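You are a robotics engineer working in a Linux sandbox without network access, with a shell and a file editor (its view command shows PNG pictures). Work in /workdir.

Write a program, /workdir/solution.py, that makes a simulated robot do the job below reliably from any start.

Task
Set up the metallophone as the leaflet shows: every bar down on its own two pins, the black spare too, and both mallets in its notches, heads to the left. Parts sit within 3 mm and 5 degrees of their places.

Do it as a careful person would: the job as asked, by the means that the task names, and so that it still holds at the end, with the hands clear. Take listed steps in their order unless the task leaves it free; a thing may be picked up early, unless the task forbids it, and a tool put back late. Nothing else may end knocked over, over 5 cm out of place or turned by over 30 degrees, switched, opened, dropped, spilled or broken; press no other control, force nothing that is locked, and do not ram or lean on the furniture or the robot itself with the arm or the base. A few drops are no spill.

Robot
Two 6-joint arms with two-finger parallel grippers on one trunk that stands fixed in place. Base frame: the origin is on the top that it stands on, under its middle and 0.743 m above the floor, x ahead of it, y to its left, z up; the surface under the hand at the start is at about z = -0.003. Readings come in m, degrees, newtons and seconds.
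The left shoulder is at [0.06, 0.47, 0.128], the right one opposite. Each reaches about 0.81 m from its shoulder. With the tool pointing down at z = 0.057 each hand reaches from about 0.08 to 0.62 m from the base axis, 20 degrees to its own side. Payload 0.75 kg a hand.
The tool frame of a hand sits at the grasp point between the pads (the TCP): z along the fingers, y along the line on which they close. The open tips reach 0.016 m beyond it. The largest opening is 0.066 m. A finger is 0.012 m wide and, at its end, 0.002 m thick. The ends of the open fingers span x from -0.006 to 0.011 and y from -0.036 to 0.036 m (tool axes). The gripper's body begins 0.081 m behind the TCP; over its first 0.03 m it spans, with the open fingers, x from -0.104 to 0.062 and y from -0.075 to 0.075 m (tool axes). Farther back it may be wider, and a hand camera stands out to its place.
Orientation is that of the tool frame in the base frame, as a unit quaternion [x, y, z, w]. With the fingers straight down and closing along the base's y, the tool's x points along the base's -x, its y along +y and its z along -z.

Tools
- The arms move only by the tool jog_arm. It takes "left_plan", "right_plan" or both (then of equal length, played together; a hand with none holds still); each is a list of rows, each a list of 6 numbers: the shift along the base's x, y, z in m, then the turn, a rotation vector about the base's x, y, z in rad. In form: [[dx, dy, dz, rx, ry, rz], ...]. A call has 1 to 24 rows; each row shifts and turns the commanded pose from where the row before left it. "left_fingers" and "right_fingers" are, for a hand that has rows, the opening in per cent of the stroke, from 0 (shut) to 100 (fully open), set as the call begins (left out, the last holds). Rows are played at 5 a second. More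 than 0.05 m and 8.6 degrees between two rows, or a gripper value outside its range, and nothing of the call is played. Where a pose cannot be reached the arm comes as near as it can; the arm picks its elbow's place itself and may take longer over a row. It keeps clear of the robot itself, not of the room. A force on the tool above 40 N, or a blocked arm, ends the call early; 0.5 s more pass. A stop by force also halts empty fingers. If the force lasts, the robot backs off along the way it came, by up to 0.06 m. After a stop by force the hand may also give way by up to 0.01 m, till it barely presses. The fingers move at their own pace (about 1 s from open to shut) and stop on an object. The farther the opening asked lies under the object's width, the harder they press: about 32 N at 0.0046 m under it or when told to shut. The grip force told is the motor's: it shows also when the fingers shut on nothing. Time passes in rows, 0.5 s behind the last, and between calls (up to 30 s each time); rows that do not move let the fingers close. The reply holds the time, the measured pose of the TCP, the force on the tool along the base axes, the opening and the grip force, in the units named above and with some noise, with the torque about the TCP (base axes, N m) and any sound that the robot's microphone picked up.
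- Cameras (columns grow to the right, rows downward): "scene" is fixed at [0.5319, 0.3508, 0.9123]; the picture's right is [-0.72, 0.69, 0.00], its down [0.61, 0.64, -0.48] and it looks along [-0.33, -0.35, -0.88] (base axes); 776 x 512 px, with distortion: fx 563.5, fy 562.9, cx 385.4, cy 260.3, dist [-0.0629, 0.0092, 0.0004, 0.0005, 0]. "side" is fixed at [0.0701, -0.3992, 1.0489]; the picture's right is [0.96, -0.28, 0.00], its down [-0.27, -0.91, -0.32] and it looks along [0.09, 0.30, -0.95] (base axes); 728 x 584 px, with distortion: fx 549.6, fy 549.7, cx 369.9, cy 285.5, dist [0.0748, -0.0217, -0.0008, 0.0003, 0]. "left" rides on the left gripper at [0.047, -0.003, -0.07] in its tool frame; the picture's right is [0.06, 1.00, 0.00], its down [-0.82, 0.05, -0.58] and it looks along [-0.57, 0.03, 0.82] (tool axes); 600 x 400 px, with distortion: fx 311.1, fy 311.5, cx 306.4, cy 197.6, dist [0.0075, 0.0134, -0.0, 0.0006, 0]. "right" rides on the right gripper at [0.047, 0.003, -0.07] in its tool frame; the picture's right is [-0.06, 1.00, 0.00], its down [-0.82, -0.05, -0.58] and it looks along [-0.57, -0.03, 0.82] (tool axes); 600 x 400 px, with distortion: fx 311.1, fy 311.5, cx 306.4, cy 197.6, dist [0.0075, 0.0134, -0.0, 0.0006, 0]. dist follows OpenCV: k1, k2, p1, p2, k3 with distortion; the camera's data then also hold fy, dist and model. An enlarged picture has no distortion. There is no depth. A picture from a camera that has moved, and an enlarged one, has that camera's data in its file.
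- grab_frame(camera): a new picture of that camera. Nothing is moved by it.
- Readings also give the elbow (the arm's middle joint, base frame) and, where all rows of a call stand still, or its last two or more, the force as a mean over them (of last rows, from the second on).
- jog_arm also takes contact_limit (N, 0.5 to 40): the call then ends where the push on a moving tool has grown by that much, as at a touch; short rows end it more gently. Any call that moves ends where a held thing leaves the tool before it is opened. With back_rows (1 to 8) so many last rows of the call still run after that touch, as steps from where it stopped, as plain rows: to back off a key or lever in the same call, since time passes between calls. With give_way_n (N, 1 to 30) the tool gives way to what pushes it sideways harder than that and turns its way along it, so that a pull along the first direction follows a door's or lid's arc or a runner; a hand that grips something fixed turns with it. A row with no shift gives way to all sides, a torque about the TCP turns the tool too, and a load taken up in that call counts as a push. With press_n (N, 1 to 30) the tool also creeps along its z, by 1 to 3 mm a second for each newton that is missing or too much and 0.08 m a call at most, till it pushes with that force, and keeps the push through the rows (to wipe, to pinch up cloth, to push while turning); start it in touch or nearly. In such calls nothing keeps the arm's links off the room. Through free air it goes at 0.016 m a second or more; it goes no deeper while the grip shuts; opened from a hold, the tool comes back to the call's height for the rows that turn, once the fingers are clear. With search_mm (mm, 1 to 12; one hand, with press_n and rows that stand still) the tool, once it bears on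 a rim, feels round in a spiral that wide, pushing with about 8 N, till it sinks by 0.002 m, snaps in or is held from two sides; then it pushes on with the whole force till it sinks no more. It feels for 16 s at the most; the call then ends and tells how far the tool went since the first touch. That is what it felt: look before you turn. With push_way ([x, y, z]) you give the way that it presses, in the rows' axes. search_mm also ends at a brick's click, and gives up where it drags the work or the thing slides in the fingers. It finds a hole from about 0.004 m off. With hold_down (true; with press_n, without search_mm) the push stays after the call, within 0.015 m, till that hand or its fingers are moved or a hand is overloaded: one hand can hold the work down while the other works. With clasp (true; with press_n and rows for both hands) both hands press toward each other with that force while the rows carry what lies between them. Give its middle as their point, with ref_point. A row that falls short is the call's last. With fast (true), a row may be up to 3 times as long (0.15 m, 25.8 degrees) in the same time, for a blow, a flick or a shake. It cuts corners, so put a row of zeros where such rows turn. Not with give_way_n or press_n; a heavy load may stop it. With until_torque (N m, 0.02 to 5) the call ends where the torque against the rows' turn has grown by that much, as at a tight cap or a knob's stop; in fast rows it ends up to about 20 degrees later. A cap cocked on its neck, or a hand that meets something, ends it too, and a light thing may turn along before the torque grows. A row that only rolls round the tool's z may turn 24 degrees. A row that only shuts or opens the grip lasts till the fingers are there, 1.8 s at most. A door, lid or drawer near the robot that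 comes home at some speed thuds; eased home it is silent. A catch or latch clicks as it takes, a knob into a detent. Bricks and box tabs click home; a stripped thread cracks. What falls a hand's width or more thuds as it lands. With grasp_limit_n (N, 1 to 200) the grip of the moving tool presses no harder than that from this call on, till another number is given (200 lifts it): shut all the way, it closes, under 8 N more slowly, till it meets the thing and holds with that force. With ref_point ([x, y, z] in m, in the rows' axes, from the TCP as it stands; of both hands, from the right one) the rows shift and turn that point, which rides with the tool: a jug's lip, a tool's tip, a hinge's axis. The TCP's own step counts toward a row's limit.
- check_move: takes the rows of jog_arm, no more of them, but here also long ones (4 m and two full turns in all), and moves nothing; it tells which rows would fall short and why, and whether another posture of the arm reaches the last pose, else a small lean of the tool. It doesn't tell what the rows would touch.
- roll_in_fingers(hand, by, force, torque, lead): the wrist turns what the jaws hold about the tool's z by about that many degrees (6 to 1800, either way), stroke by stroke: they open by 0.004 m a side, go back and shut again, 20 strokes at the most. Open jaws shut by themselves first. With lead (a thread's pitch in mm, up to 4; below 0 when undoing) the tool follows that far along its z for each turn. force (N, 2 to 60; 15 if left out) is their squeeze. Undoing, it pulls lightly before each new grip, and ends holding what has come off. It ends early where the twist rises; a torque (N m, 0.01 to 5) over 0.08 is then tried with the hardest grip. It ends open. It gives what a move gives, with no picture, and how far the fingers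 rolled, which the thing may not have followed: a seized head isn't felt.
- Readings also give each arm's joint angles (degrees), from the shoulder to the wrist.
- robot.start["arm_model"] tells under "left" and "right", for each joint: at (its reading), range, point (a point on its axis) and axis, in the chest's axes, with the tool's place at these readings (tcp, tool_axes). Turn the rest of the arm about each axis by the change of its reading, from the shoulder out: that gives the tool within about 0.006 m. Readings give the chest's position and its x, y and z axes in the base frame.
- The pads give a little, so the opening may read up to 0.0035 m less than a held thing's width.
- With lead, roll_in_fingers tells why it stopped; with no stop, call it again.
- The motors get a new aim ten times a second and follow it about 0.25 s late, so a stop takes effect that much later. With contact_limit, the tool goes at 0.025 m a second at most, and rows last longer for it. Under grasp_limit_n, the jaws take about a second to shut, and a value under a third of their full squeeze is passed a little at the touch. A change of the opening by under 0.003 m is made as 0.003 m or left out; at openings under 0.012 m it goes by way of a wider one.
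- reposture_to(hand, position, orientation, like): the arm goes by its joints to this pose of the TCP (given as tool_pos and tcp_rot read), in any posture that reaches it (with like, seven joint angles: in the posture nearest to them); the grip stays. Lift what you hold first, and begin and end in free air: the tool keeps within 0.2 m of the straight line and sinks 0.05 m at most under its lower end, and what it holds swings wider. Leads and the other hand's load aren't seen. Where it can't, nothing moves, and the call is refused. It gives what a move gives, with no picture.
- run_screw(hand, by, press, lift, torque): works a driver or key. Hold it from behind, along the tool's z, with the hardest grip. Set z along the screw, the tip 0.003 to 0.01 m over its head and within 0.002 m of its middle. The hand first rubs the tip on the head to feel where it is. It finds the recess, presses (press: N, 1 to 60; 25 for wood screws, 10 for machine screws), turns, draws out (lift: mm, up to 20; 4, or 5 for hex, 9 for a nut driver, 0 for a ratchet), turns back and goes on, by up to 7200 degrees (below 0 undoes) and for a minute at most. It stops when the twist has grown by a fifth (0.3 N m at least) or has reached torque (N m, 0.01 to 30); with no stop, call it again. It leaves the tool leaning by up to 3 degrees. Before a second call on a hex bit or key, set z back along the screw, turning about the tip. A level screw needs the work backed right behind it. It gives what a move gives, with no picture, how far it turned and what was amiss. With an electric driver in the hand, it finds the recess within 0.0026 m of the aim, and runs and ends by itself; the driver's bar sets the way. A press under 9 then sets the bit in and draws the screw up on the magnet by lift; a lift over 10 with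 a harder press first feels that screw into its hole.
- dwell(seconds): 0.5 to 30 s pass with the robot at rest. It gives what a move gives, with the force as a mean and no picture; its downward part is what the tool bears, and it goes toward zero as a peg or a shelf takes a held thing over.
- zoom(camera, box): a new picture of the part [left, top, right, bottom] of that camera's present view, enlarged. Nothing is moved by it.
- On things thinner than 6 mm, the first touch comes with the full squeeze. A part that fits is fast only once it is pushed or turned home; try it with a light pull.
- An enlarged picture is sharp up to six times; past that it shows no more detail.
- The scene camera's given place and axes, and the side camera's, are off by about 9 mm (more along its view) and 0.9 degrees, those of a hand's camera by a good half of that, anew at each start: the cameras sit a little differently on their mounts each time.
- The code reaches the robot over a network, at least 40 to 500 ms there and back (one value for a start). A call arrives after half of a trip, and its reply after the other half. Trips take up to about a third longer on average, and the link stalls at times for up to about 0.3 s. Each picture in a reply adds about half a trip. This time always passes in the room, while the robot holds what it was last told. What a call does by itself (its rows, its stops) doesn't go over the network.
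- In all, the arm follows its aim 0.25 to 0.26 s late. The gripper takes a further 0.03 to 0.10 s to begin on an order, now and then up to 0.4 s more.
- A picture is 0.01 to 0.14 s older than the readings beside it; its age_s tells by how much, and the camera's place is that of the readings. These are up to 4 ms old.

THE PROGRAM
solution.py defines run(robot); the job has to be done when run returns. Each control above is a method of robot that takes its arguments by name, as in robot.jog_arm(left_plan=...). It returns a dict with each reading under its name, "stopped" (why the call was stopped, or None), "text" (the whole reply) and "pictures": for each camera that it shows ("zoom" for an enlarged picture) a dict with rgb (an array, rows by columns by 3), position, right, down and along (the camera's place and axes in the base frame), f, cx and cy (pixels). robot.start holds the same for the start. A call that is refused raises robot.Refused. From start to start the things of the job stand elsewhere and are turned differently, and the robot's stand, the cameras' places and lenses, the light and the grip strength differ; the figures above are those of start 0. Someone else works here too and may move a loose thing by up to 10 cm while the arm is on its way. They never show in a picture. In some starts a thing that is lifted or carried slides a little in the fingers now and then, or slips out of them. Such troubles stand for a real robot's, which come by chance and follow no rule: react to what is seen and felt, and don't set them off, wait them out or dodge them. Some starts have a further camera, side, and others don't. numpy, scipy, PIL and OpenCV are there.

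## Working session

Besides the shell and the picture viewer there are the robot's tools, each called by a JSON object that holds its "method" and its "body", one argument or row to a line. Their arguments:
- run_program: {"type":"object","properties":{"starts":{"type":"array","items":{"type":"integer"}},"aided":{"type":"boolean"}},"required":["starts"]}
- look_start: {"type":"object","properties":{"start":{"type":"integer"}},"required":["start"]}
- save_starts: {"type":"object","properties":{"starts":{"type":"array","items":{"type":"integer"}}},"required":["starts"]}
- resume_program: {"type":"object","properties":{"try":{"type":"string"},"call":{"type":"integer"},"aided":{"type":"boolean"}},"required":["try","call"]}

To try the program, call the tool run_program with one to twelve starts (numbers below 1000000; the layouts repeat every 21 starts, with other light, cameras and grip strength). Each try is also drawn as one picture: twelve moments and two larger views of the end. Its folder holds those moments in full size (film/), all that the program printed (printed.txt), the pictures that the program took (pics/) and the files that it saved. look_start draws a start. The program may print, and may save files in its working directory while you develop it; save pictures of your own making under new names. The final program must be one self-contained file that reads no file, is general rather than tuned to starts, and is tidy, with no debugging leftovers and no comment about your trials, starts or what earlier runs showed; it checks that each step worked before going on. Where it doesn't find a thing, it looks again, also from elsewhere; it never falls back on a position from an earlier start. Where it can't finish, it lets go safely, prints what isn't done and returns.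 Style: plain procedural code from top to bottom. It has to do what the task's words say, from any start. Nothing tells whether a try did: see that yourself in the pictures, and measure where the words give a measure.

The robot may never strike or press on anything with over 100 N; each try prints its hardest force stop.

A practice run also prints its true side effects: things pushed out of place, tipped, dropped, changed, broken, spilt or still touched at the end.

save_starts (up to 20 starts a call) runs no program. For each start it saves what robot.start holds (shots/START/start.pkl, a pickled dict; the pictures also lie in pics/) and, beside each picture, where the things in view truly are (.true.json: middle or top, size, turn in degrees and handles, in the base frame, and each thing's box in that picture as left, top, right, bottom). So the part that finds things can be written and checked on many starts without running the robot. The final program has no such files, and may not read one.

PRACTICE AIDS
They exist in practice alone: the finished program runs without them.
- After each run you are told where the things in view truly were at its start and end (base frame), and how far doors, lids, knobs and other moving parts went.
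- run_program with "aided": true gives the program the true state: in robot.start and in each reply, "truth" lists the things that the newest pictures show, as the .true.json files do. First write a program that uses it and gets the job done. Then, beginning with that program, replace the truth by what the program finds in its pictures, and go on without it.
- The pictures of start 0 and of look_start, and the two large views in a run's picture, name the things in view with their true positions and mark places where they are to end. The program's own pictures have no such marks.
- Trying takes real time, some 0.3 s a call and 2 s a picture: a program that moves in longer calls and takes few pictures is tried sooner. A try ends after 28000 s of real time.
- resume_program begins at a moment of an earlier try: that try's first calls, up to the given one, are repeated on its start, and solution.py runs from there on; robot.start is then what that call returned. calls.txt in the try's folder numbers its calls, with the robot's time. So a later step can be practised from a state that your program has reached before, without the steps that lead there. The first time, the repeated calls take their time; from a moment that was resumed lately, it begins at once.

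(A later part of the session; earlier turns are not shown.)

```bash
cd /workdir && wc -l src/*.py && ls runs | tail -5 && cat src/d_arm.py
```

```text
   90 src/a_head.py
  126 src/b_model.py
  264 src/c_track.py
  242 src/d_arm.py
  217 src/e_find.py
  253 src/f_sight.py
  145 src/g_plan.py
  276 src/h_job.py
  102 src/z_debug.py
 1715 total
017_start1
018_start1
019_start0
020_start1
021_start16


# ---------------------------------------------------------------- the arms

STROKE, WRIST, FOLDED, REACH, TIP = 0.066, 0.2, 0.172, 0.592, np.array([0.0025, 0.0, 0.016])
DOWN = np.diag([-1.0, 1.0, -1.0])
TRAVEL, MIDDLE = 0.088, 0.3


class Setback(Exception):
    """A step didn't work out; the job goes on from what is then seen."""


def make_arm(robot, name):
    """offset is what the true joint angles have more than the read ones; side is where each joint is in its play."""
    model, start = robot.start['arm_model'][name], robot.start
    live = [k for k, (low, high) in enumerate(model['range']) if high > low]
    chest = pose(start['chest position'], np.array(start['chest axes']).T)
    home = pose(model['tcp'], Rotation.from_matrix(np.array(model['tool_axes']).T).as_matrix())
    arm = SimpleNamespace(robot=robot, name=name, live=live, zero=np.radians(model['at'])[live], home=chest @ home,
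                          limits=np.radians(model['range'])[live], points=moved(chest, model['point'])[live],
                          axes=unit(np.array(model['axis'])[live] @ chest[:3, :3].T), offset=np.zeros(6),
                          side=np.zeros(6), held=None, grip=None, move=None, parked=False, adrift=True, finger_fits=[])
    note_readings(arm, start)
    arm.mount = arm.told_mount = inv(tool_pose(arm)) @ view_of(start['pictures'][name]).T
    return arm


def note_readings(arm, reply):
    read = pose(reply[arm.name + '_tool_pos'], Rotation.from_quat(reply[arm.name + '_tcp_rot']).as_matrix())
    arm.joints = solve_joints(arm, read, np.radians(reply[arm.name + '_joint angles'])[arm.live])
    arm.width = reply[arm.name + '_gripper_width']


def tool_at(arm, joints):
    """The tool's pose at these joint angles, and how it shifts and turns with each of them."""
    T, axes, points = np.eye(4), [], []
    for axis, point, angle in zip(arm.axes, arm.points, joints - arm.zero):
        axes.append(T[:3, :3] @ axis)
        points.append(moved(T, point))
        R = cv2.Rodrigues(axis * angle)[0]
        T = T @ pose(point - R @ point, R)
    T = T @ arm.home
    return T, np.r_[np.cross(axes, T[:3, 3] - points).T, np.transpose(axes)]


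def tool_pose(arm):
    return tool_at(arm, arm.joints + arm.offset)[0]


def step_between(A, B):
    """The shift and the turn, both in the base's axes, that lead from one pose to another."""
    return np.r_[B[:3, 3] - A[:3, 3], turn_of(B @ inv(A))]


def solve_joints(arm, T, joints):
    """The joint angles near the given ones that bring the tool nearest to T."""
    for _ in range(30):
        here, J = tool_at(arm, joints)
        miss = step_between(here, T)
        if norm(miss) < 1e-5:
            break
        change = np.linalg.solve(J.T @ J + 1e-5 * np.eye(6), J.T @ miss)
        joints = joints + change / max(1, np.abs(change).max() / 0.4)
    return joints


def stretch(arm, T):
    """The distance from the shoulder to the wrist, for one tool pose or an array of them."""
    return norm(T[..., :3, 3] - WRIST * T[..., :3, 2] - arm.points[1])


def within_limits(arm, joints, margin):
    return np.all((joints > arm.limits[:, 0] + margin) & (joints < arm.limits[:, 1] - margin))


def joints_for(arm, T, margin=2 * DEG):
    """The joint readings that put the tool at T with the elbow up, or None."""
    if not FOLDED < stretch(arm, T) < REACH + 5 * MM:
        return None
    x, y, _ = moved(T, (0, 0, -WRIST)) - arm.points[1]
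    joints = np.r_[np.arctan2(y, x) * arm.axes[0, 2], np.radians([15, 75, 0, 90, 0])]
    joints[5] = yaw_of(inv(tool_at(arm, joints)[0]) @ T) * (arm.axes[5] @ arm.home[:3, 2])
    joints = wrap(solve_joints(arm, T, joints) - arm.offset)
    return joints if within_limits(arm, joints, margin) else None


def jog(arm, rows, opening=None):
    order = {arm.name + '_plan': [[float(v) for v in row] for row in rows]}
    if opening is not None:
        order[arm.name + '_fingers'] = float(np.clip(100 * opening / STROKE, 0, 100))
    reply = arm.robot.jog_arm(**order)
    note_readings(arm, reply)
    arm.parked = False
    if reply['stopped']:
        arm.side = np.zeros(6)
        raise Setback('the %s arm was stopped: %s' % (arm.name, reply['stopped']))


def play_and_sag(arm, joints):
    """How far friction makes each joint trail its command, and how far the arm's weight bends it."""
    lever = norm((tool_at(arm, joints)[0][:3, 3] - arm.points[1])[:2])
    return np.radians([0.33, 0.33 + 0.85 * lever, 0.4, 0.18, 0.18, 0.33]), np.radians([0, 1.7 * lever, 0.6, 0, 0, 0])


def aim_for(arm, joints, side):
    """The command that leaves the joints at these angles when they bear on this side of their play."""
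    play, sag = play_and_sag(arm, joints)
    return joints + play * side - sag


def line(arm, start, end, bow=0.0, turn_midway=False):
    """Tool poses along a line from one joint command to another; the line may bow along x."""
    first, last = (tool_at(arm, aim)[0][:3, 3] for aim in (start, end))
    poses = []
    for u in np.linspace(0, 1, 25):
        shares = np.r_[[u] * 5, np.clip(3 * u - 1, 0, 1) if turn_midway else u]
        position = first + u * (last - first) + (4 * u * (1 - u) * bow, 0, 0)
        poses.append(pose(position, tool_at(arm, start + shares * (end - start))[0][:3, :3]))
    return poses


def rows_along(poses, pace, least=2):
    """Rows that lead along some poses, easing in and out; pace is their mean length."""
    steps = np.array([step_between(a, b) for a, b in zip(poses, poses[1:])])
    way = np.r_[0, np.cumsum(np.maximum(norm(steps[:, :3]) / pace, norm(steps[:, 3:]) / (5 * DEG)) + 1e-9)]
    t = np.linspace(0, 1, max(least, int(np.ceil(way[-1]))) + 1)
    stops = []
    for at in np.interp(t * t * (3 - 2 * t) * way[-1], way, np.arange(len(way))):
        k = min(int(at), len(steps) - 1)
        stops.append(pose(poses[k][:3, 3] + (at - k) * steps[k, :3], turn((at - k) * steps[k, 3:]) @ poses[k][:3, :3]))
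    return [step_between(a, b) for a, b in zip(stops, stops[1:])]


def play_rows(arm, rows, settle, opening):
    rows = rows + [np.zeros(6)] * settle
    first = (len(rows) - 1) % 24 + 1
    jog(arm, rows[:first], opening)
    for k in range(first, len(rows), 24):
        jog(arm, rows[k:k + 24])


def take_up(arm, side):
    """Rows that bring the joints to bear on one side of their play without moving them."""
    if np.abs(side - arm.side).max() < 0.05:
        return []
    return rows_along(line(arm, aim_for(arm, arm.joints, arm.side), aim_for(arm, arm.joints, side)), 0.02, 3)


def joints_near(arm, T):
    goal = solve_joints(arm, T, arm.joints + arm.offset) - arm.offset
    if stretch(arm, T) > REACH + 8 * MM or not within_limits(arm, goal, 0):
        raise Setback('the %s arm is at the end of its reach' % arm.name)
    return goal


def go(arm, T, pace=0.012, settle=4, opening=None):
    """A short straight move of the tool; a joint is not reversed for a trifle."""
    start, change = arm.joints, joints_near(arm, T) - arm.joints
    change[(change * arm.side <= 0) & (np.abs(change) < 0.12 * DEG)] = 0
    side = np.where(change == 0, arm.side, np.sign(change))
    rows = rows_along(line(arm, aim_for(arm, start, side), aim_for(arm, start + change, side)), pace)
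    play_rows(arm, take_up(arm, side) + rows, settle, opening)
    arm.side = side


def come_down(arm, T, gain=1.0, opening=None):
    """An exact move: its last stretch is straight down, and on it the joints bear on the same side every time."""
    goal = joints_near(arm, T)
    fall = goal - solve_joints(arm, shifted(T, UP * 8 * MM), goal + arm.offset) + arm.offset
    goal, side = arm.joints + gain * (goal - arm.joints), np.where(np.abs(fall) > 0.05 * DEG, np.sign(fall), 1.0)
    aims = [aim_for(arm, arm.joints, arm.side), aim_for(arm, goal - fall - 0.15 * DEG * side, -side),
            aim_for(arm, goal - fall, side), aim_for(arm, goal, side)]
    rows = [row for a, b, least in zip(aims, aims[1:], (4, 2, 5)) for row in rows_along(line(arm, a, b), 0.012, least)]
    play_rows(arm, rows, 4, opening)
    arm.side = side


def lowest_point(arm, T):
    tip = moved(T, TIP)[2]
    return tip if arm.held is None else min(tip, moved(T @ arm.grip, arm.held.ends)[:, 2].min() - arm.held.belly)


def lifted(arm, T, height=TRAVEL, reach=REACH + 4 * MM):
    """A tool pose raised till the hand and its load are at a height, and drawn in as far as the reach needs."""
    T = shifted(T, UP * max(height - lowest_point(arm, T), 0))
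    inward = unit((arm.points[1] - moved(T, (0, 0, -WRIST))) * [1, 1, 0])
    while stretch(arm, T) > reach and T[2, 3] < arm.points[1, 2] + 0.3:
        T = shifted(T, inward * MM)
    return T


def rise(arm, height=TRAVEL, settle=0):
    here = tool_pose(arm)
    if lowest_point(arm, here) < height - 0.012:
        go(arm, lifted(arm, here, height), 0.015, settle=settle)


def travel(arm, T, settle=4):
    """Takes the tool over the things to T, clear of what stands around the table's middle.

    Empty fingers are opened on the way, and a mallet is turned midway.
    """
    goal = joints_for(arm, T)
    if goal is None:
        raise Setback('the %s arm does not reach there' % arm.name)
    rise(arm)
    side = np.where(np.abs(goal - arm.joints) > 0.1 * DEG, np.sign(goal - arm.joints), arm.side)
    a, b = tool_pose(arm)[:3, 3], T[:3, 3]
    unwieldy = arm.held is not None and not arm.held.is_bar and abs(goal[5] - arm.joints[5]) > 30 * DEG
    bow = (MIDDLE - (a[0] + b[0]) / 2) * np.clip((abs(a[1] - b[1]) - 0.1) / 0.3 + unwieldy, 0, 0.6)
    aim = aim_for(arm, goal, side)
    poses = line(arm, aim_for(arm, arm.joints, arm.side), aim, bow, unwieldy)
    floor = min(lowest_point(arm, poses[0]), lowest_point(arm, poses[-1]))
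    reach = max(REACH + 4 * MM, stretch(arm, poses[0]), stretch(arm, poses[-1]))
    humps = 0.04 * unwieldy * np.sin(np.linspace(0, np.pi, len(poses)))
    poses = [lifted(arm, stop, floor + hump, reach) for stop, hump in zip(poses, humps)]
    play_rows(arm, rows_along(poses, 0.03), settle, None if arm.held else STROKE)
    play, sag = play_and_sag(arm, goal)
    arm.side = np.clip((aim + sag - arm.joints) / play, -1, 1)


def upright(arm, azimuth, radius, height):
    """The tool pointing down at a distance from the shoulder, its camera looking outward; azimuth counts inward."""
    way = -np.sign(arm.points[1, 1]) * azimuth
    x, y, _ = arm.points[1] + radius * np.array([np.cos(way), np.sin(way), 0])
    return pose((x, y, height), turn(UP * way) @ DOWN)


def park(arm):
    if not arm.parked:
        travel(arm, upright(arm, 0, 0.25, 0.22), 0)
        arm.parked = True


def look(arm):
    """A picture from the hand, placed where the camera is believed to be."""
    view = view_of(arm.robot.grab_frame(camera=arm.name)['pictures'][arm.name])
    arm.joints = solve_joints(arm, view.T @ inv(arm.told_mount), arm.joints)
    view.T = tool_pose(arm) @ arm.mount
    hide_fingers(view, arm.mount, arm.width if arm.held is None else arm.held.width - MM)
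    return view
```

```bash
cd /workdir && cat src/f_sight.py
```

```text
# ---------------------------------------------------------------- keeping track of where the things are

SURE = 0.7
VANTAGES = [(-5, 0.22), (40, 0.22), (80, 0.22), (0, 0.42), (35, 0.42), (62, 0.42)]


def around(T, reach):
    return np.array([T[:2, 3] - reach, T[:2, 3] + reach])


def scenery(job, but=None):
    """The frame with the parts that sit on it, in the frame's axes."""
    seated = [part for part in job.parts if part.rest is not None and part is not but]
    return job.frame_shape + [s for part in seated for s in placed(part.shape, part.rest, 0.2)]


def over_frame(job, T, margin):
    return np.all(np.abs(moved(inv(job.frame), T[:3, 3])[:2]) < np.add((0.19, 0.118), margin))


def take_turn(job, arm):
    for other in job.arms:
        if other is not arm:
            park(other)


def fixed_views(job):
    for camera in job.cameras:
        yield view_of(job.robot.grab_frame(camera=camera)['pictures'][camera])


def all_views(job, near=None):
    """Pictures of the table, one by one: from the fixed cameras, then from the hands, nearest to a pose first."""
    for arm in job.arms:
        park(arm)
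    yield from fixed_views(job)
    posts = [(arm, upright(arm, azimuth * DEG, radius, 0.25)) for arm in job.arms for azimuth, radius in VANTAGES]
    if near is not None:
        posts.sort(key=lambda post: norm(moved(post[1], (-0.09, 0, 0.25)) - near[:3, 3]))
    for arm, T in posts:
        take_turn(job, arm)
        travel(arm, T)
        yield look(arm)


def locate_frame(job):
    for view in all_views(job, flat(MIDDLE, 0, 0)):
        fit = find_frame(view, TABLE, scenery(job))
        if fit is not None:
            T = view.T @ fit.T
            job.frame, job.frame_in_doubt = flat(*T[:2, 3], 0, yaw_of(T)), False
            for arm in job.arms:
                arm.adrift = True
            return
    raise Setback('the frame is not to be seen')


def sight_frame(job, arm, view, scale):
    """Fits the frame in a hand's picture and corrects the arm's offsets by it; tells whether the frame was there."""
    covers = [] if arm.held is None else placed(arm.held.shape, inv(arm.mount) @ arm.grip)
    for part in job.parts:
        if part.rest is None and part is not arm.held and part.score >= SURE and over_frame(job, part.T, 0):
            covers += placed(part.shape, inv(view.T) @ part.T)
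    fits = []
    for wide in (3.5, 6) if arm.adrift else (scale, 3):
        cov = doubt(3 * wide, 0.8 * wide, inv(job.frame) @ tool_pose(arm))
        fits.append(fit_pose(view, inv(view.T) @ job.frame, scenery(job), cov, covers))
        if fits[0].support > 0.72:
            break
    fit = fits[-1] if fits[-1].support > max(fits[0].support + 0.1, 0.62) and fits[-1].count > 30 else fits[0]
    if fit.support < (0.62 if arm.adrift else 0.5) or fit.count < (30 if arm.adrift else 8) or fit.off > 6:
        return False
    view.T, arm.adrift = job.frame @ inv(fit.T), False
    arm.offset = solve_joints(arm, view.T @ inv(arm.mount), arm.joints + arm.offset) - arm.joints
    return True


def need_frame(job, arm, view, scale):
    if not sight_frame(job, arm, view, scale):
        job.frame_in_doubt = True
        raise Setback('the frame is not where it was')


def sight_fingers(arm, view):
    """Finds how the camera sits on the hand by where it shows the empty fingers."""
    view.hidden[:] = 0
    cov = doubt(np.array([4, 3.5, 6]), 0.4, arm.told_mount)
    arm.finger_fits.append(fit_pose(view, inv(arm.told_mount), finger_outline(arm.width), cov))
    best = max(fit.support for fit in arm.finger_fits)
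    errors = [twist_of(inv(fit.T @ arm.told_mount)) for fit in arm.finger_fits if fit.support >= 0.8 * best]
    arm.mount = arm.told_mount @ twist(np.median(errors, 0))
    view.T = tool_pose(arm) @ arm.mount
    hide_fingers(view, arm.mount, arm.width)


def calibrate(job, arm):
    """Finds how the arm's readings err by looking at the frame from high above, then from nearer."""
    take_turn(job, arm)
    x, y, _ = (job.frame[:3, 3] - arm.points[1]) * [1, -np.sign(arm.points[1, 1]), 1]
    seen = 0
    for swing, short, height in ((0, 0.12, 0.2), (-6, 0.09, 0.16), (0, 0.06, 0.13)):
        radius = min(np.hypot(x, y) - (0 if arm.held else short), 0.5)
        travel(arm, upright(arm, min(np.arctan2(y, x) + swing * DEG, 72 * DEG), radius, height))
        view = look(arm)
        if arm.held is None and len(arm.finger_fits) < 3:
            sight_fingers(arm, view)
        seen += sight_frame(job, arm, view, 1.2)
    if seen < 2:
        job.frame_in_doubt = True
        raise Setback('the %s hand does not see the frame where it should be' % arm.name)


def vacant(job, T):
    """Whether a pose is other than that of a part that sits in its seat."""
    seats = [job.frame @ part.rest for part in job.parts if part.rest is not None]
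    return not any(abs(seat[:3, 1] @ T[:3, 1]) > 0.99 and np.all(np.abs(moved(inv(seat), T[:3, 3])[:2]) < (0.012, 0.04))
                   for seat in seats)


def spot(job, view, area, part, height):
    """Runs the finder for all parts of one kind; a list of (part, pose, score) for those that are still loose."""
    if part.is_bar:
        found = find_bars(view, area, [other for other in job.parts if other.is_bar], height + part.thick / 2)
        return [(bar, T @ flat(0, 0, 0, np.pi * (letter_way(view, T, bar) < 0)), score) for bar, T, score in found
                if bar.rest is None and vacant(job, T)]
    mallets = sorted((other for other in job.parts if not other.is_bar), key=lambda other: other is not part)
    found = [(T, score) for _, T, score in find_mallets(view, area, mallets, height) if vacant(job, T)]
    found.sort(key=lambda entry: -entry[1] if part.T is None else norm(entry[0][:2, 3] - part.T[:2, 3]))
    return [(mallet, T, score) for mallet, (T, score) in zip(mallets, found) if mallet.rest is None]


def note_places(job, view, part, heights):
    for height in heights:
        for thing, T, score in spot(job, view, TABLE, part, height):
            if score > thing.score and all(norm(T[:2, 3] - place) > 0.015 for place in thing.ruled_out):
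                thing.T, thing.score = T, score


def search(job, part):
    """Looks for a part from one place after another till it is fairly sure where that lies."""
    near, part.score = part.T, 0.0
    for view in all_views(job, near):
        note_places(job, view, part, (0.018,) if near is None else (0.003, 0.018, 0.034, 0.052))
        if part.score >= SURE:
            return
    if part.score < 0.5 or part.T[0, 3] > job.frame[0, 3] + 0.25:
        part.score, part.ruled_out = 0.0, []
        raise Setback('the %s is not to be seen' % part.name)
    part.score = SURE


def fit_part(job, view, part, T, shift, tilt, depth=0):
    """Fits a part expected at T; that may be off by shift and tilt in its own axes, and by depth along the line of sight."""
    others = placed(scenery(job, part), inv(view.T) @ job.frame) if over_frame(job, T, 0.1) else []
    middle = part.keys.mean(0) * 0.6
    cov = doubt(np.array(shift), np.array(tilt) * [1, 1 if part.is_bar else 0.01, 1], pose(middle))
    sight = unit(moved(inv(T), view.T[:3, 3]) - middle) * depth * MM
    cov[:3, :3] += np.outer(sight, sight)
    fit = fit_pose(view, inv(view.T) @ T, part.shape, cov, others, 'wood' if part.is_bar else 'shade')
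    fit.T = view.T @ fit.T
    fit.found = fit.support > 0.66 and fit.count > 12 and fit.off < 6
    if fit.found:
        backing = [fit.good[fit.edges.owner == k] for k in range(len(part.shape))]
        fit.found = all(good.mean() > 0.35 for good in backing if len(good) > 9)
    return fit


def level(T):
    """A part's pose rolled about its length till its cross axis is level."""
    across = unit(np.cross(T[:3, 1], UP))
    return pose(T[:3, 3], np.array([across, T[:3, 1], np.cross(across, T[:3, 1])]).T)


def off_colour(view, part, T):
    """How unlike its own colour the face of a bar shows at a pose; the sheen may whiten much of it."""
    face = list(product((-6 * MM, 6 * MM), np.linspace(-0.45, 0.45, 20) * part.length, (part.belly,)))
    pixels = project(view, moved(inv(view.T) @ T, face))
    tones = sample(view.tone, pixels)[in_sight(view, pixels)]
    return np.percentile(colour_misfit(tones, part.colour, white_of(view)), 30) if len(tones) else 1.0


def guesses(job, view, part):
    """Fits of a part, the likeliest first, each with the other things that the finder saw beside it."""
    if misfit(part, part.T, job.frame @ part.seat)[0] < 8 * MM:
        fit = fit_part(job, view, part, job.frame @ part.seat, (1, 1.5, 0.8), (0.8, 1, 1))
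        fit.support += 0.06
        yield fit, []
    for k, height in enumerate((*(part.T[2, 3] + np.array([0, 9, -9]) * MM), 0.003, 0.034, 0.052)):
        found = spot(job, view, around(part.T, 0.19), part, height)
        for thing, T, _ in found:
            if thing is part:
                yield fit_part(job, view, part, T, (2, 3, 2), (7, 3, 1.5), 8), found
        if k == 1:
            yield fit_part(job, view, part, part.T, (7, 8, 8), (10, 5, 6)), found


def sight_part(job, view, part):
    """Finds a part near where it is believed to be in a hand's picture, and its neighbours too."""
    best, seen = None, []
    for fit, found in guesses(job, view, part):
        if fit.found and vacant(job, fit.T) and not (part.is_bar and off_colour(view, part, fit.T) > 0.8):
            if best is None or merit_of(fit) > merit_of(best):
                best, seen = fit, found
            if merit_of(best) > 0.87:
                break
    if best is None:
        return False
    part.T, part.score = level(best.T), 1.0
    for thing, T, score in seen:
        if thing is not part and score > 0.5 and gap_between(T, part, part.T) < 0.07:
            fit = fit_part(job, view, thing, T, (2, 3, 2), (10, 3, 1.5), 8)
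            elsewhere = thing.score >= SURE and gap_between(fit.T, thing, thing.T) > 0.03
            if fit.found and merit_of(fit) > (0.9 if elsewhere else 0.75) and gap_between(fit.T, part, part.T) > 0.012:
                thing.T, thing.score = level(fit.T), max(thing.score, score)
    return True


def sight_again(job, arm, part):
    """Brings the pose of a part under the open hand up to date; tells whether it showed."""
    view = look(arm)
    for wide in (1, 2.5):
        fit = fit_part(job, view, part, part.T, (2 * wide, 2 * wide, 2), (2 * wide, 2, wide), 3 * wide)
        if fit.found:
            part.T = level(fit.T)
            return True
    return False


def read_letter(view, part):
    if part.is_bar and letter_way(view, part.T, part) < -0.3:
        part.T = part.T @ flat(0, 0, 0, np.pi)


def sight_load(job, arm, view, scale):
    """Measures how the held part sits in the fingers; it may have slid or tipped."""
    tool, fits = view.T @ inv(arm.mount), []
    for wide in (scale, 3, 8):
        shift, tilt = (0.7, 2.5 * wide, min(1.2 * wide, 4)), (3 * wide, 0.3, 0.7)
        fits.append(fit_part(job, view, arm.held, tool @ arm.grip, shift, tilt))
        if fits[-1].found and fits[-1].support > 0.86:
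            break
    fit = max(fits, key=lambda fit: fit.found + fit.support + 0.05 * (fit is fits[0]))
    if not fit.found:
        raise Setback('the %s is not seen in the fingers' % arm.held.name)
    arm.grip = inv(tool) @ fit.T


def misfit(part, T, goal):
    """How far a part's keys are from their places at a goal: the larger sideways miss, and their two heights."""
    miss = moved(T, part.keys) - moved(goal, part.keys)
    return norm(miss[:, :2]).max(), miss[:, 2]
```

```bash
cd /workdir && cat src/h_job.py
```

```text
# ---------------------------------------------------------------- taking and setting down

def above(arm, T):
    """A tool pose raised to where the hand can come and go."""
    return lifted(arm, T, max(TRAVEL, lowest_point(arm, T) + 0.05))


def hover_over(job, part, move):
    """Brings the open hand over a part so that its camera sees it, and takes a picture."""
    arm = move.arm
    take_turn(job, arm)
    ahead = 0.012 if part.is_bar else max(move.place - 0.012, 0) * (move.way < 0)
    for share in (1, 0.5, 0):
        T = above(arm, part.T @ pose((0, share * ahead * move.way, 0)) @ move.grip)
        if joints_for(arm, T) is not None:
            break
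    travel(arm, T)
    view = look(arm)
    if over_frame(job, part.T, 0):
        need_frame(job, arm, view, 1)
    return view


def note_seat(job, part, T):
    """Counts a part as done if this pose has it down in its seat."""
    aside, heights = misfit(part, T, job.frame @ part.seat)
    part.T, part.rest = level(T), None
    if aside < (2.6 if part.is_bar else 2.0) * MM and np.abs(heights).max() < 3.5 * MM:
        rest = inv(job.frame) @ T
        part.rest = flat(*rest[:2, 3], part.seat[2, 3], yaw_of(rest))


def inspect(job, part, move):
    """Looks at a part from above and brings what is known of it up to date."""
    view = hover_over(job, part, move)
    if not sight_part(job, view, part):
        part.ruled_out.append(part.T[:2, 3])
        part.score = 0.0
        raise Setback('the %s is not where it was seen' % part.name)
    read_letter(view, part)
    note_seat(job, part, part.T)


def holds(arm, part):
    return part.width - 5.2 * MM < arm.width < part.width + 2.5 * MM


def reach_for(job, part, move):
    """Brings the open fingers down on both sides of a part."""
    arm, clear = move.arm, UP * (part.thick + DEPTH + 0.012)
    if norm(step_between(tool_pose(arm), part.T @ move.grip) * [1, 1, 0, 0.1, 0.1, 0.1]) > 0.035:
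        travel(arm, above(arm, part.T @ move.grip))
    for attempt in range(6):
        come_down(arm, shifted(part.T @ move.grip, clear), opening=move.opening)
        if not sight_again(job, arm, part):
            raise Setback('the %s is not seen under the hand' % part.name)
        miss = twist_of(inv(shifted(part.T @ move.grip, clear)) @ tool_pose(arm))
        if abs(miss[1]) < max((move.opening - part.width) / 3, 1.2 * MM) and norm(miss[:3]) < 9 * MM:
            break
    held_back = 0.0
    for _ in range(3):
        go(arm, part.T @ move.grip, 0.005, settle=3)
        held_back += (tool_pose(arm) - part.T @ move.grip)[2, 3]
        sight_again(job, arm, part)
        if -2.5 * MM < (tool_pose(arm) - part.T @ move.grip)[2, 3] < 2 * MM or held_back > 5.5 * MM:
            break


def take(job, part, move):
    arm = move.arm
    reach_for(job, part, move)
    jog(arm, np.zeros((3, 6)), 0.0)
    if not holds(arm, part):
        part.missed.append(move.place)
        jog(arm, np.zeros((2, 6)), max(move.opening, arm.width + SLIM))
        raise Setback('the fingers did not get hold of the %s' % part.name)
    grip = inv(tool_pose(arm)) @ part.T
    along = unit(grip[:3, 1] * [1, 0, 1])
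    across = np.array([0, np.sign(grip[1, 0]), 0]) if part.is_bar else unit(grip[:3, 0] - along * (along @ grip[:3, 0]))
    middle = moved(grip, (0, move.place, 0)) * [1, 0, 1] - along * move.place
    arm.held, arm.grip = part, pose(middle, np.array([across, along, np.cross(across, along)]).T)
    arm.move, move.source = move, arm.joints
    go(arm, shifted(tool_pose(arm), UP * 0.022), 0.006, settle=0)
    rise(arm)


def watch(job, arm, scale):
    """Where the held part is, seen together with the frame."""
    if not holds(arm, arm.held):
        raise Setback('the %s has left the fingers' % arm.held.name)
    view = look(arm)
    sight_load(job, arm, view, scale)
    need_frame(job, arm, view, scale)
    return tool_pose(arm) @ arm.grip


def let_go(arm, opening):
    arm.held.T, arm.held = level(tool_pose(arm) @ arm.grip), None
    jog(arm, np.zeros((3, 6)), opening)
    go(arm, shifted(tool_pose(arm), UP * 0.02), 0.005, settle=0)
    rise(arm)


def slip_in(job, arm, goal):
    """Lowers the held part from right above its seat; tells whether the seat has taken it, and lifts it off if not."""
    part = arm.held
    for _ in range(2):
        go(arm, shifted(goal, UP * (part.entry - 7 * MM)) @ inv(arm.grip), 0.003)
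        aside, heights = misfit(part, watch(job, arm, 0.6), goal)
        if aside < 2.5 * MM and heights.max() < part.entry - 3.5 * MM:
            go(arm, shifted(tool_pose(arm), -UP * (heights.mean() + 0.5 * MM)), 0.003, settle=2)
            return True
        if aside > 2 * MM:
            break
    go(arm, shifted(tool_pose(arm), UP * (part.entry + 8 * MM - heights.min())), 0.005)
    watch(job, arm, 1)
    return False


def seat_load(job, arm, goal):
    """Steers the held part till its keys are right above their seats, and sets it down there."""
    part = arm.held
    for attempt in range(10):
        come_down(arm, shifted(goal, UP * (part.entry + 4.5 * MM)) @ inv(arm.grip), 0.85 if attempt else 1.0)
        aside, heights = misfit(part, watch(job, arm, 0.4 if attempt else 0.7), goal)
        lined_up = aside < (1.3 + 0.07 * attempt) * MM and np.ptp(heights) < 3 * MM and heights.max() < part.entry + 0.01
        if lined_up and slip_in(job, arm, goal):
            return let_go(arm, part.width + SLIM)
    raise Setback('the %s does not go into its seat' % part.name)


def lay_down(job, arm, T):
    """Lowers the hand over a place on the frame's board till it or its load touches, and lets go."""
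    for height, pace in ((0.03, 0.012), (0, 0.005), (0, 0.003), (0, 0.003)):
        go(arm, shifted(T, UP * (BOARD * MM + height - lowest_point(arm, T))), pace, settle=3)
        if height:
            watch(job, arm, 0.7)
        elif lowest_point(arm, tool_pose(arm)) < (BOARD + 1.5) * MM:
            break
    let_go(arm, arm.held.width + 0.012)


def put_back(job, arm):
    """Returns the held part to where it was taken from."""
    take_turn(job, arm)
    T = tool_at(arm, arm.move.source + arm.offset)[0]
    arm.held.missed.append(arm.move.place)
    arm.held.score = 0.0
    travel(arm, above(arm, T))
    come_down(arm, shifted(T, UP * 0.012))
    go(arm, T, 0.004)
    let_go(arm, arm.move.opening)


def note_losses(job):
    """A part that has left the fingers is first looked for under the hand."""
    for arm in job.arms:
        if arm.held is not None and arm.width < arm.held.width - 5.2 * MM:
            T = tool_pose(arm) @ arm.grip
            arm.held.T = flat(*T[:2, 3], 0.03 if over_frame(job, T, 0) else 0.012, yaw_of(T))
            arm.held.ruled_out, arm.held = [], None


# ---------------------------------------------------------------- the job

def fetch(job, part):
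    """Finds a part, looks at it closely and takes it, unless it sits in its seat or is for the other arm."""
    if part.score < SURE:
        search(job, part)
    first = plan_move(job, part)
    inspect(job, part, first)
    if part.rest is None:
        move = plan_move(job, part)
        if move.arm is first.arm:
            take(job, part, move)


def deliver(job, arm):
    """Takes the held part to its seat or to a place on the way."""
    part, move = arm.held, arm.move
    goal = job.frame @ move.goal
    take_turn(job, arm)
    travel(arm, above(arm, goal @ move.grip))
    watch(job, arm, 1)
    if move.seating:
        seat_load(job, arm, goal)
        inspect(job, part, move)
    else:
        lay_down(job, arm, goal @ move.grip)


def advance(job, part):
    """One go at a part, from whatever state the last one has left."""
    for arm in job.arms:
        if arm.held is not None and (arm.held is not part or arm.move.tries >= 2):
            put_back(job, arm)
    if job.frame_in_doubt:
        locate_frame(job)
    for arm in job.arms:
        if arm.adrift:
            calibrate(job, arm)
    if all(arm.held is None for arm in job.arms):
        fetch(job, part)
    for arm in job.arms:
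        if arm.held is part:
            arm.move.tries += 1
            deliver(job, arm)


def attempt(job, step, *details):
    """Runs a step and tells whether it went through."""
    try:
        step(job, *details)
        return True
    except (Setback, job.robot.Refused) as trouble:
        print('Setback:', trouble)
        note_losses(job)
        return False


def set_up(job, part):
    for _ in range(9):
        if part.rest is None:
            attempt(job, advance, part)


def review(job):
    """Looks over the whole instrument; a part that doesn't show in its seat is to be looked at closely again."""
    locate_frame(job)
    doubted = [part for part in job.parts if part.rest is not None]
    for camera in job.cameras:
        wide = view_of(job.robot.start['pictures'][camera])
        corners = project(wide, moved(inv(wide.T) @ job.frame, list(product((-0.22, 0.22), (-0.15, 0.15), (0, 0.06)))))
        box = np.clip([corners.min(0), corners.max(0)], 0, wide.size - 1).astype(int).ravel().tolist()
        view = view_of(job.robot.zoom(camera=camera, box=box)['pictures']['zoom'])
        fit = fit_pose(view, inv(view.T) @ job.frame, scenery(job), doubt(np.array([12, 12, 8]), 1.2))
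        view.T = job.frame @ inv(fit.T)
        for part in list(doubted) if fit.support > 0.5 else []:
            fit = fit_part(job, view, part, job.frame @ part.rest, (1, 1, 0.3), (0.3, 0.3, 0.7))
            if fit.found and misfit(part, fit.T, job.frame @ part.seat)[0] < 2.6 * MM:
                doubted = [other for other in doubted if other is not part]
        if not doubted:
            break
    for part in doubted:
        part.T, part.rest = job.frame @ part.rest, None


def stand_clear(job):
    for arm in job.arms:
        if arm.held is not None:
            put_back(job, arm)
    for arm in job.arms:
        park(arm)


def run(robot):
    cameras = [camera for camera in ('side', 'scene') if camera in robot.start['pictures']]
    job = SimpleNamespace(robot=robot, arms=[make_arm(robot, 'left'), make_arm(robot, 'right')], cameras=cameras,
                          parts=leaflet_steps(), frame=None, frame_shape=frame_shape(), frame_in_doubt=True)
    for part in job.parts:
        part.grips = grips_for(part)
    for camera in cameras:
        note_places(job, view_of(robot.start['pictures'][camera]), job.parts[0], (0.014,))
    for part in job.parts:
        set_up(job, part)
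    attempt(job, stand_clear)
    attempt(job, review)
    for part in job.parts:
        set_up(job, part)
    for _ in range(3):
        if attempt(job, stand_clear):
            break
    missing = [part.name for part in job.parts if part.rest is None]
    print('Not done: ' + ', '.join(missing) if missing else 'The metallophone is set up.')
```

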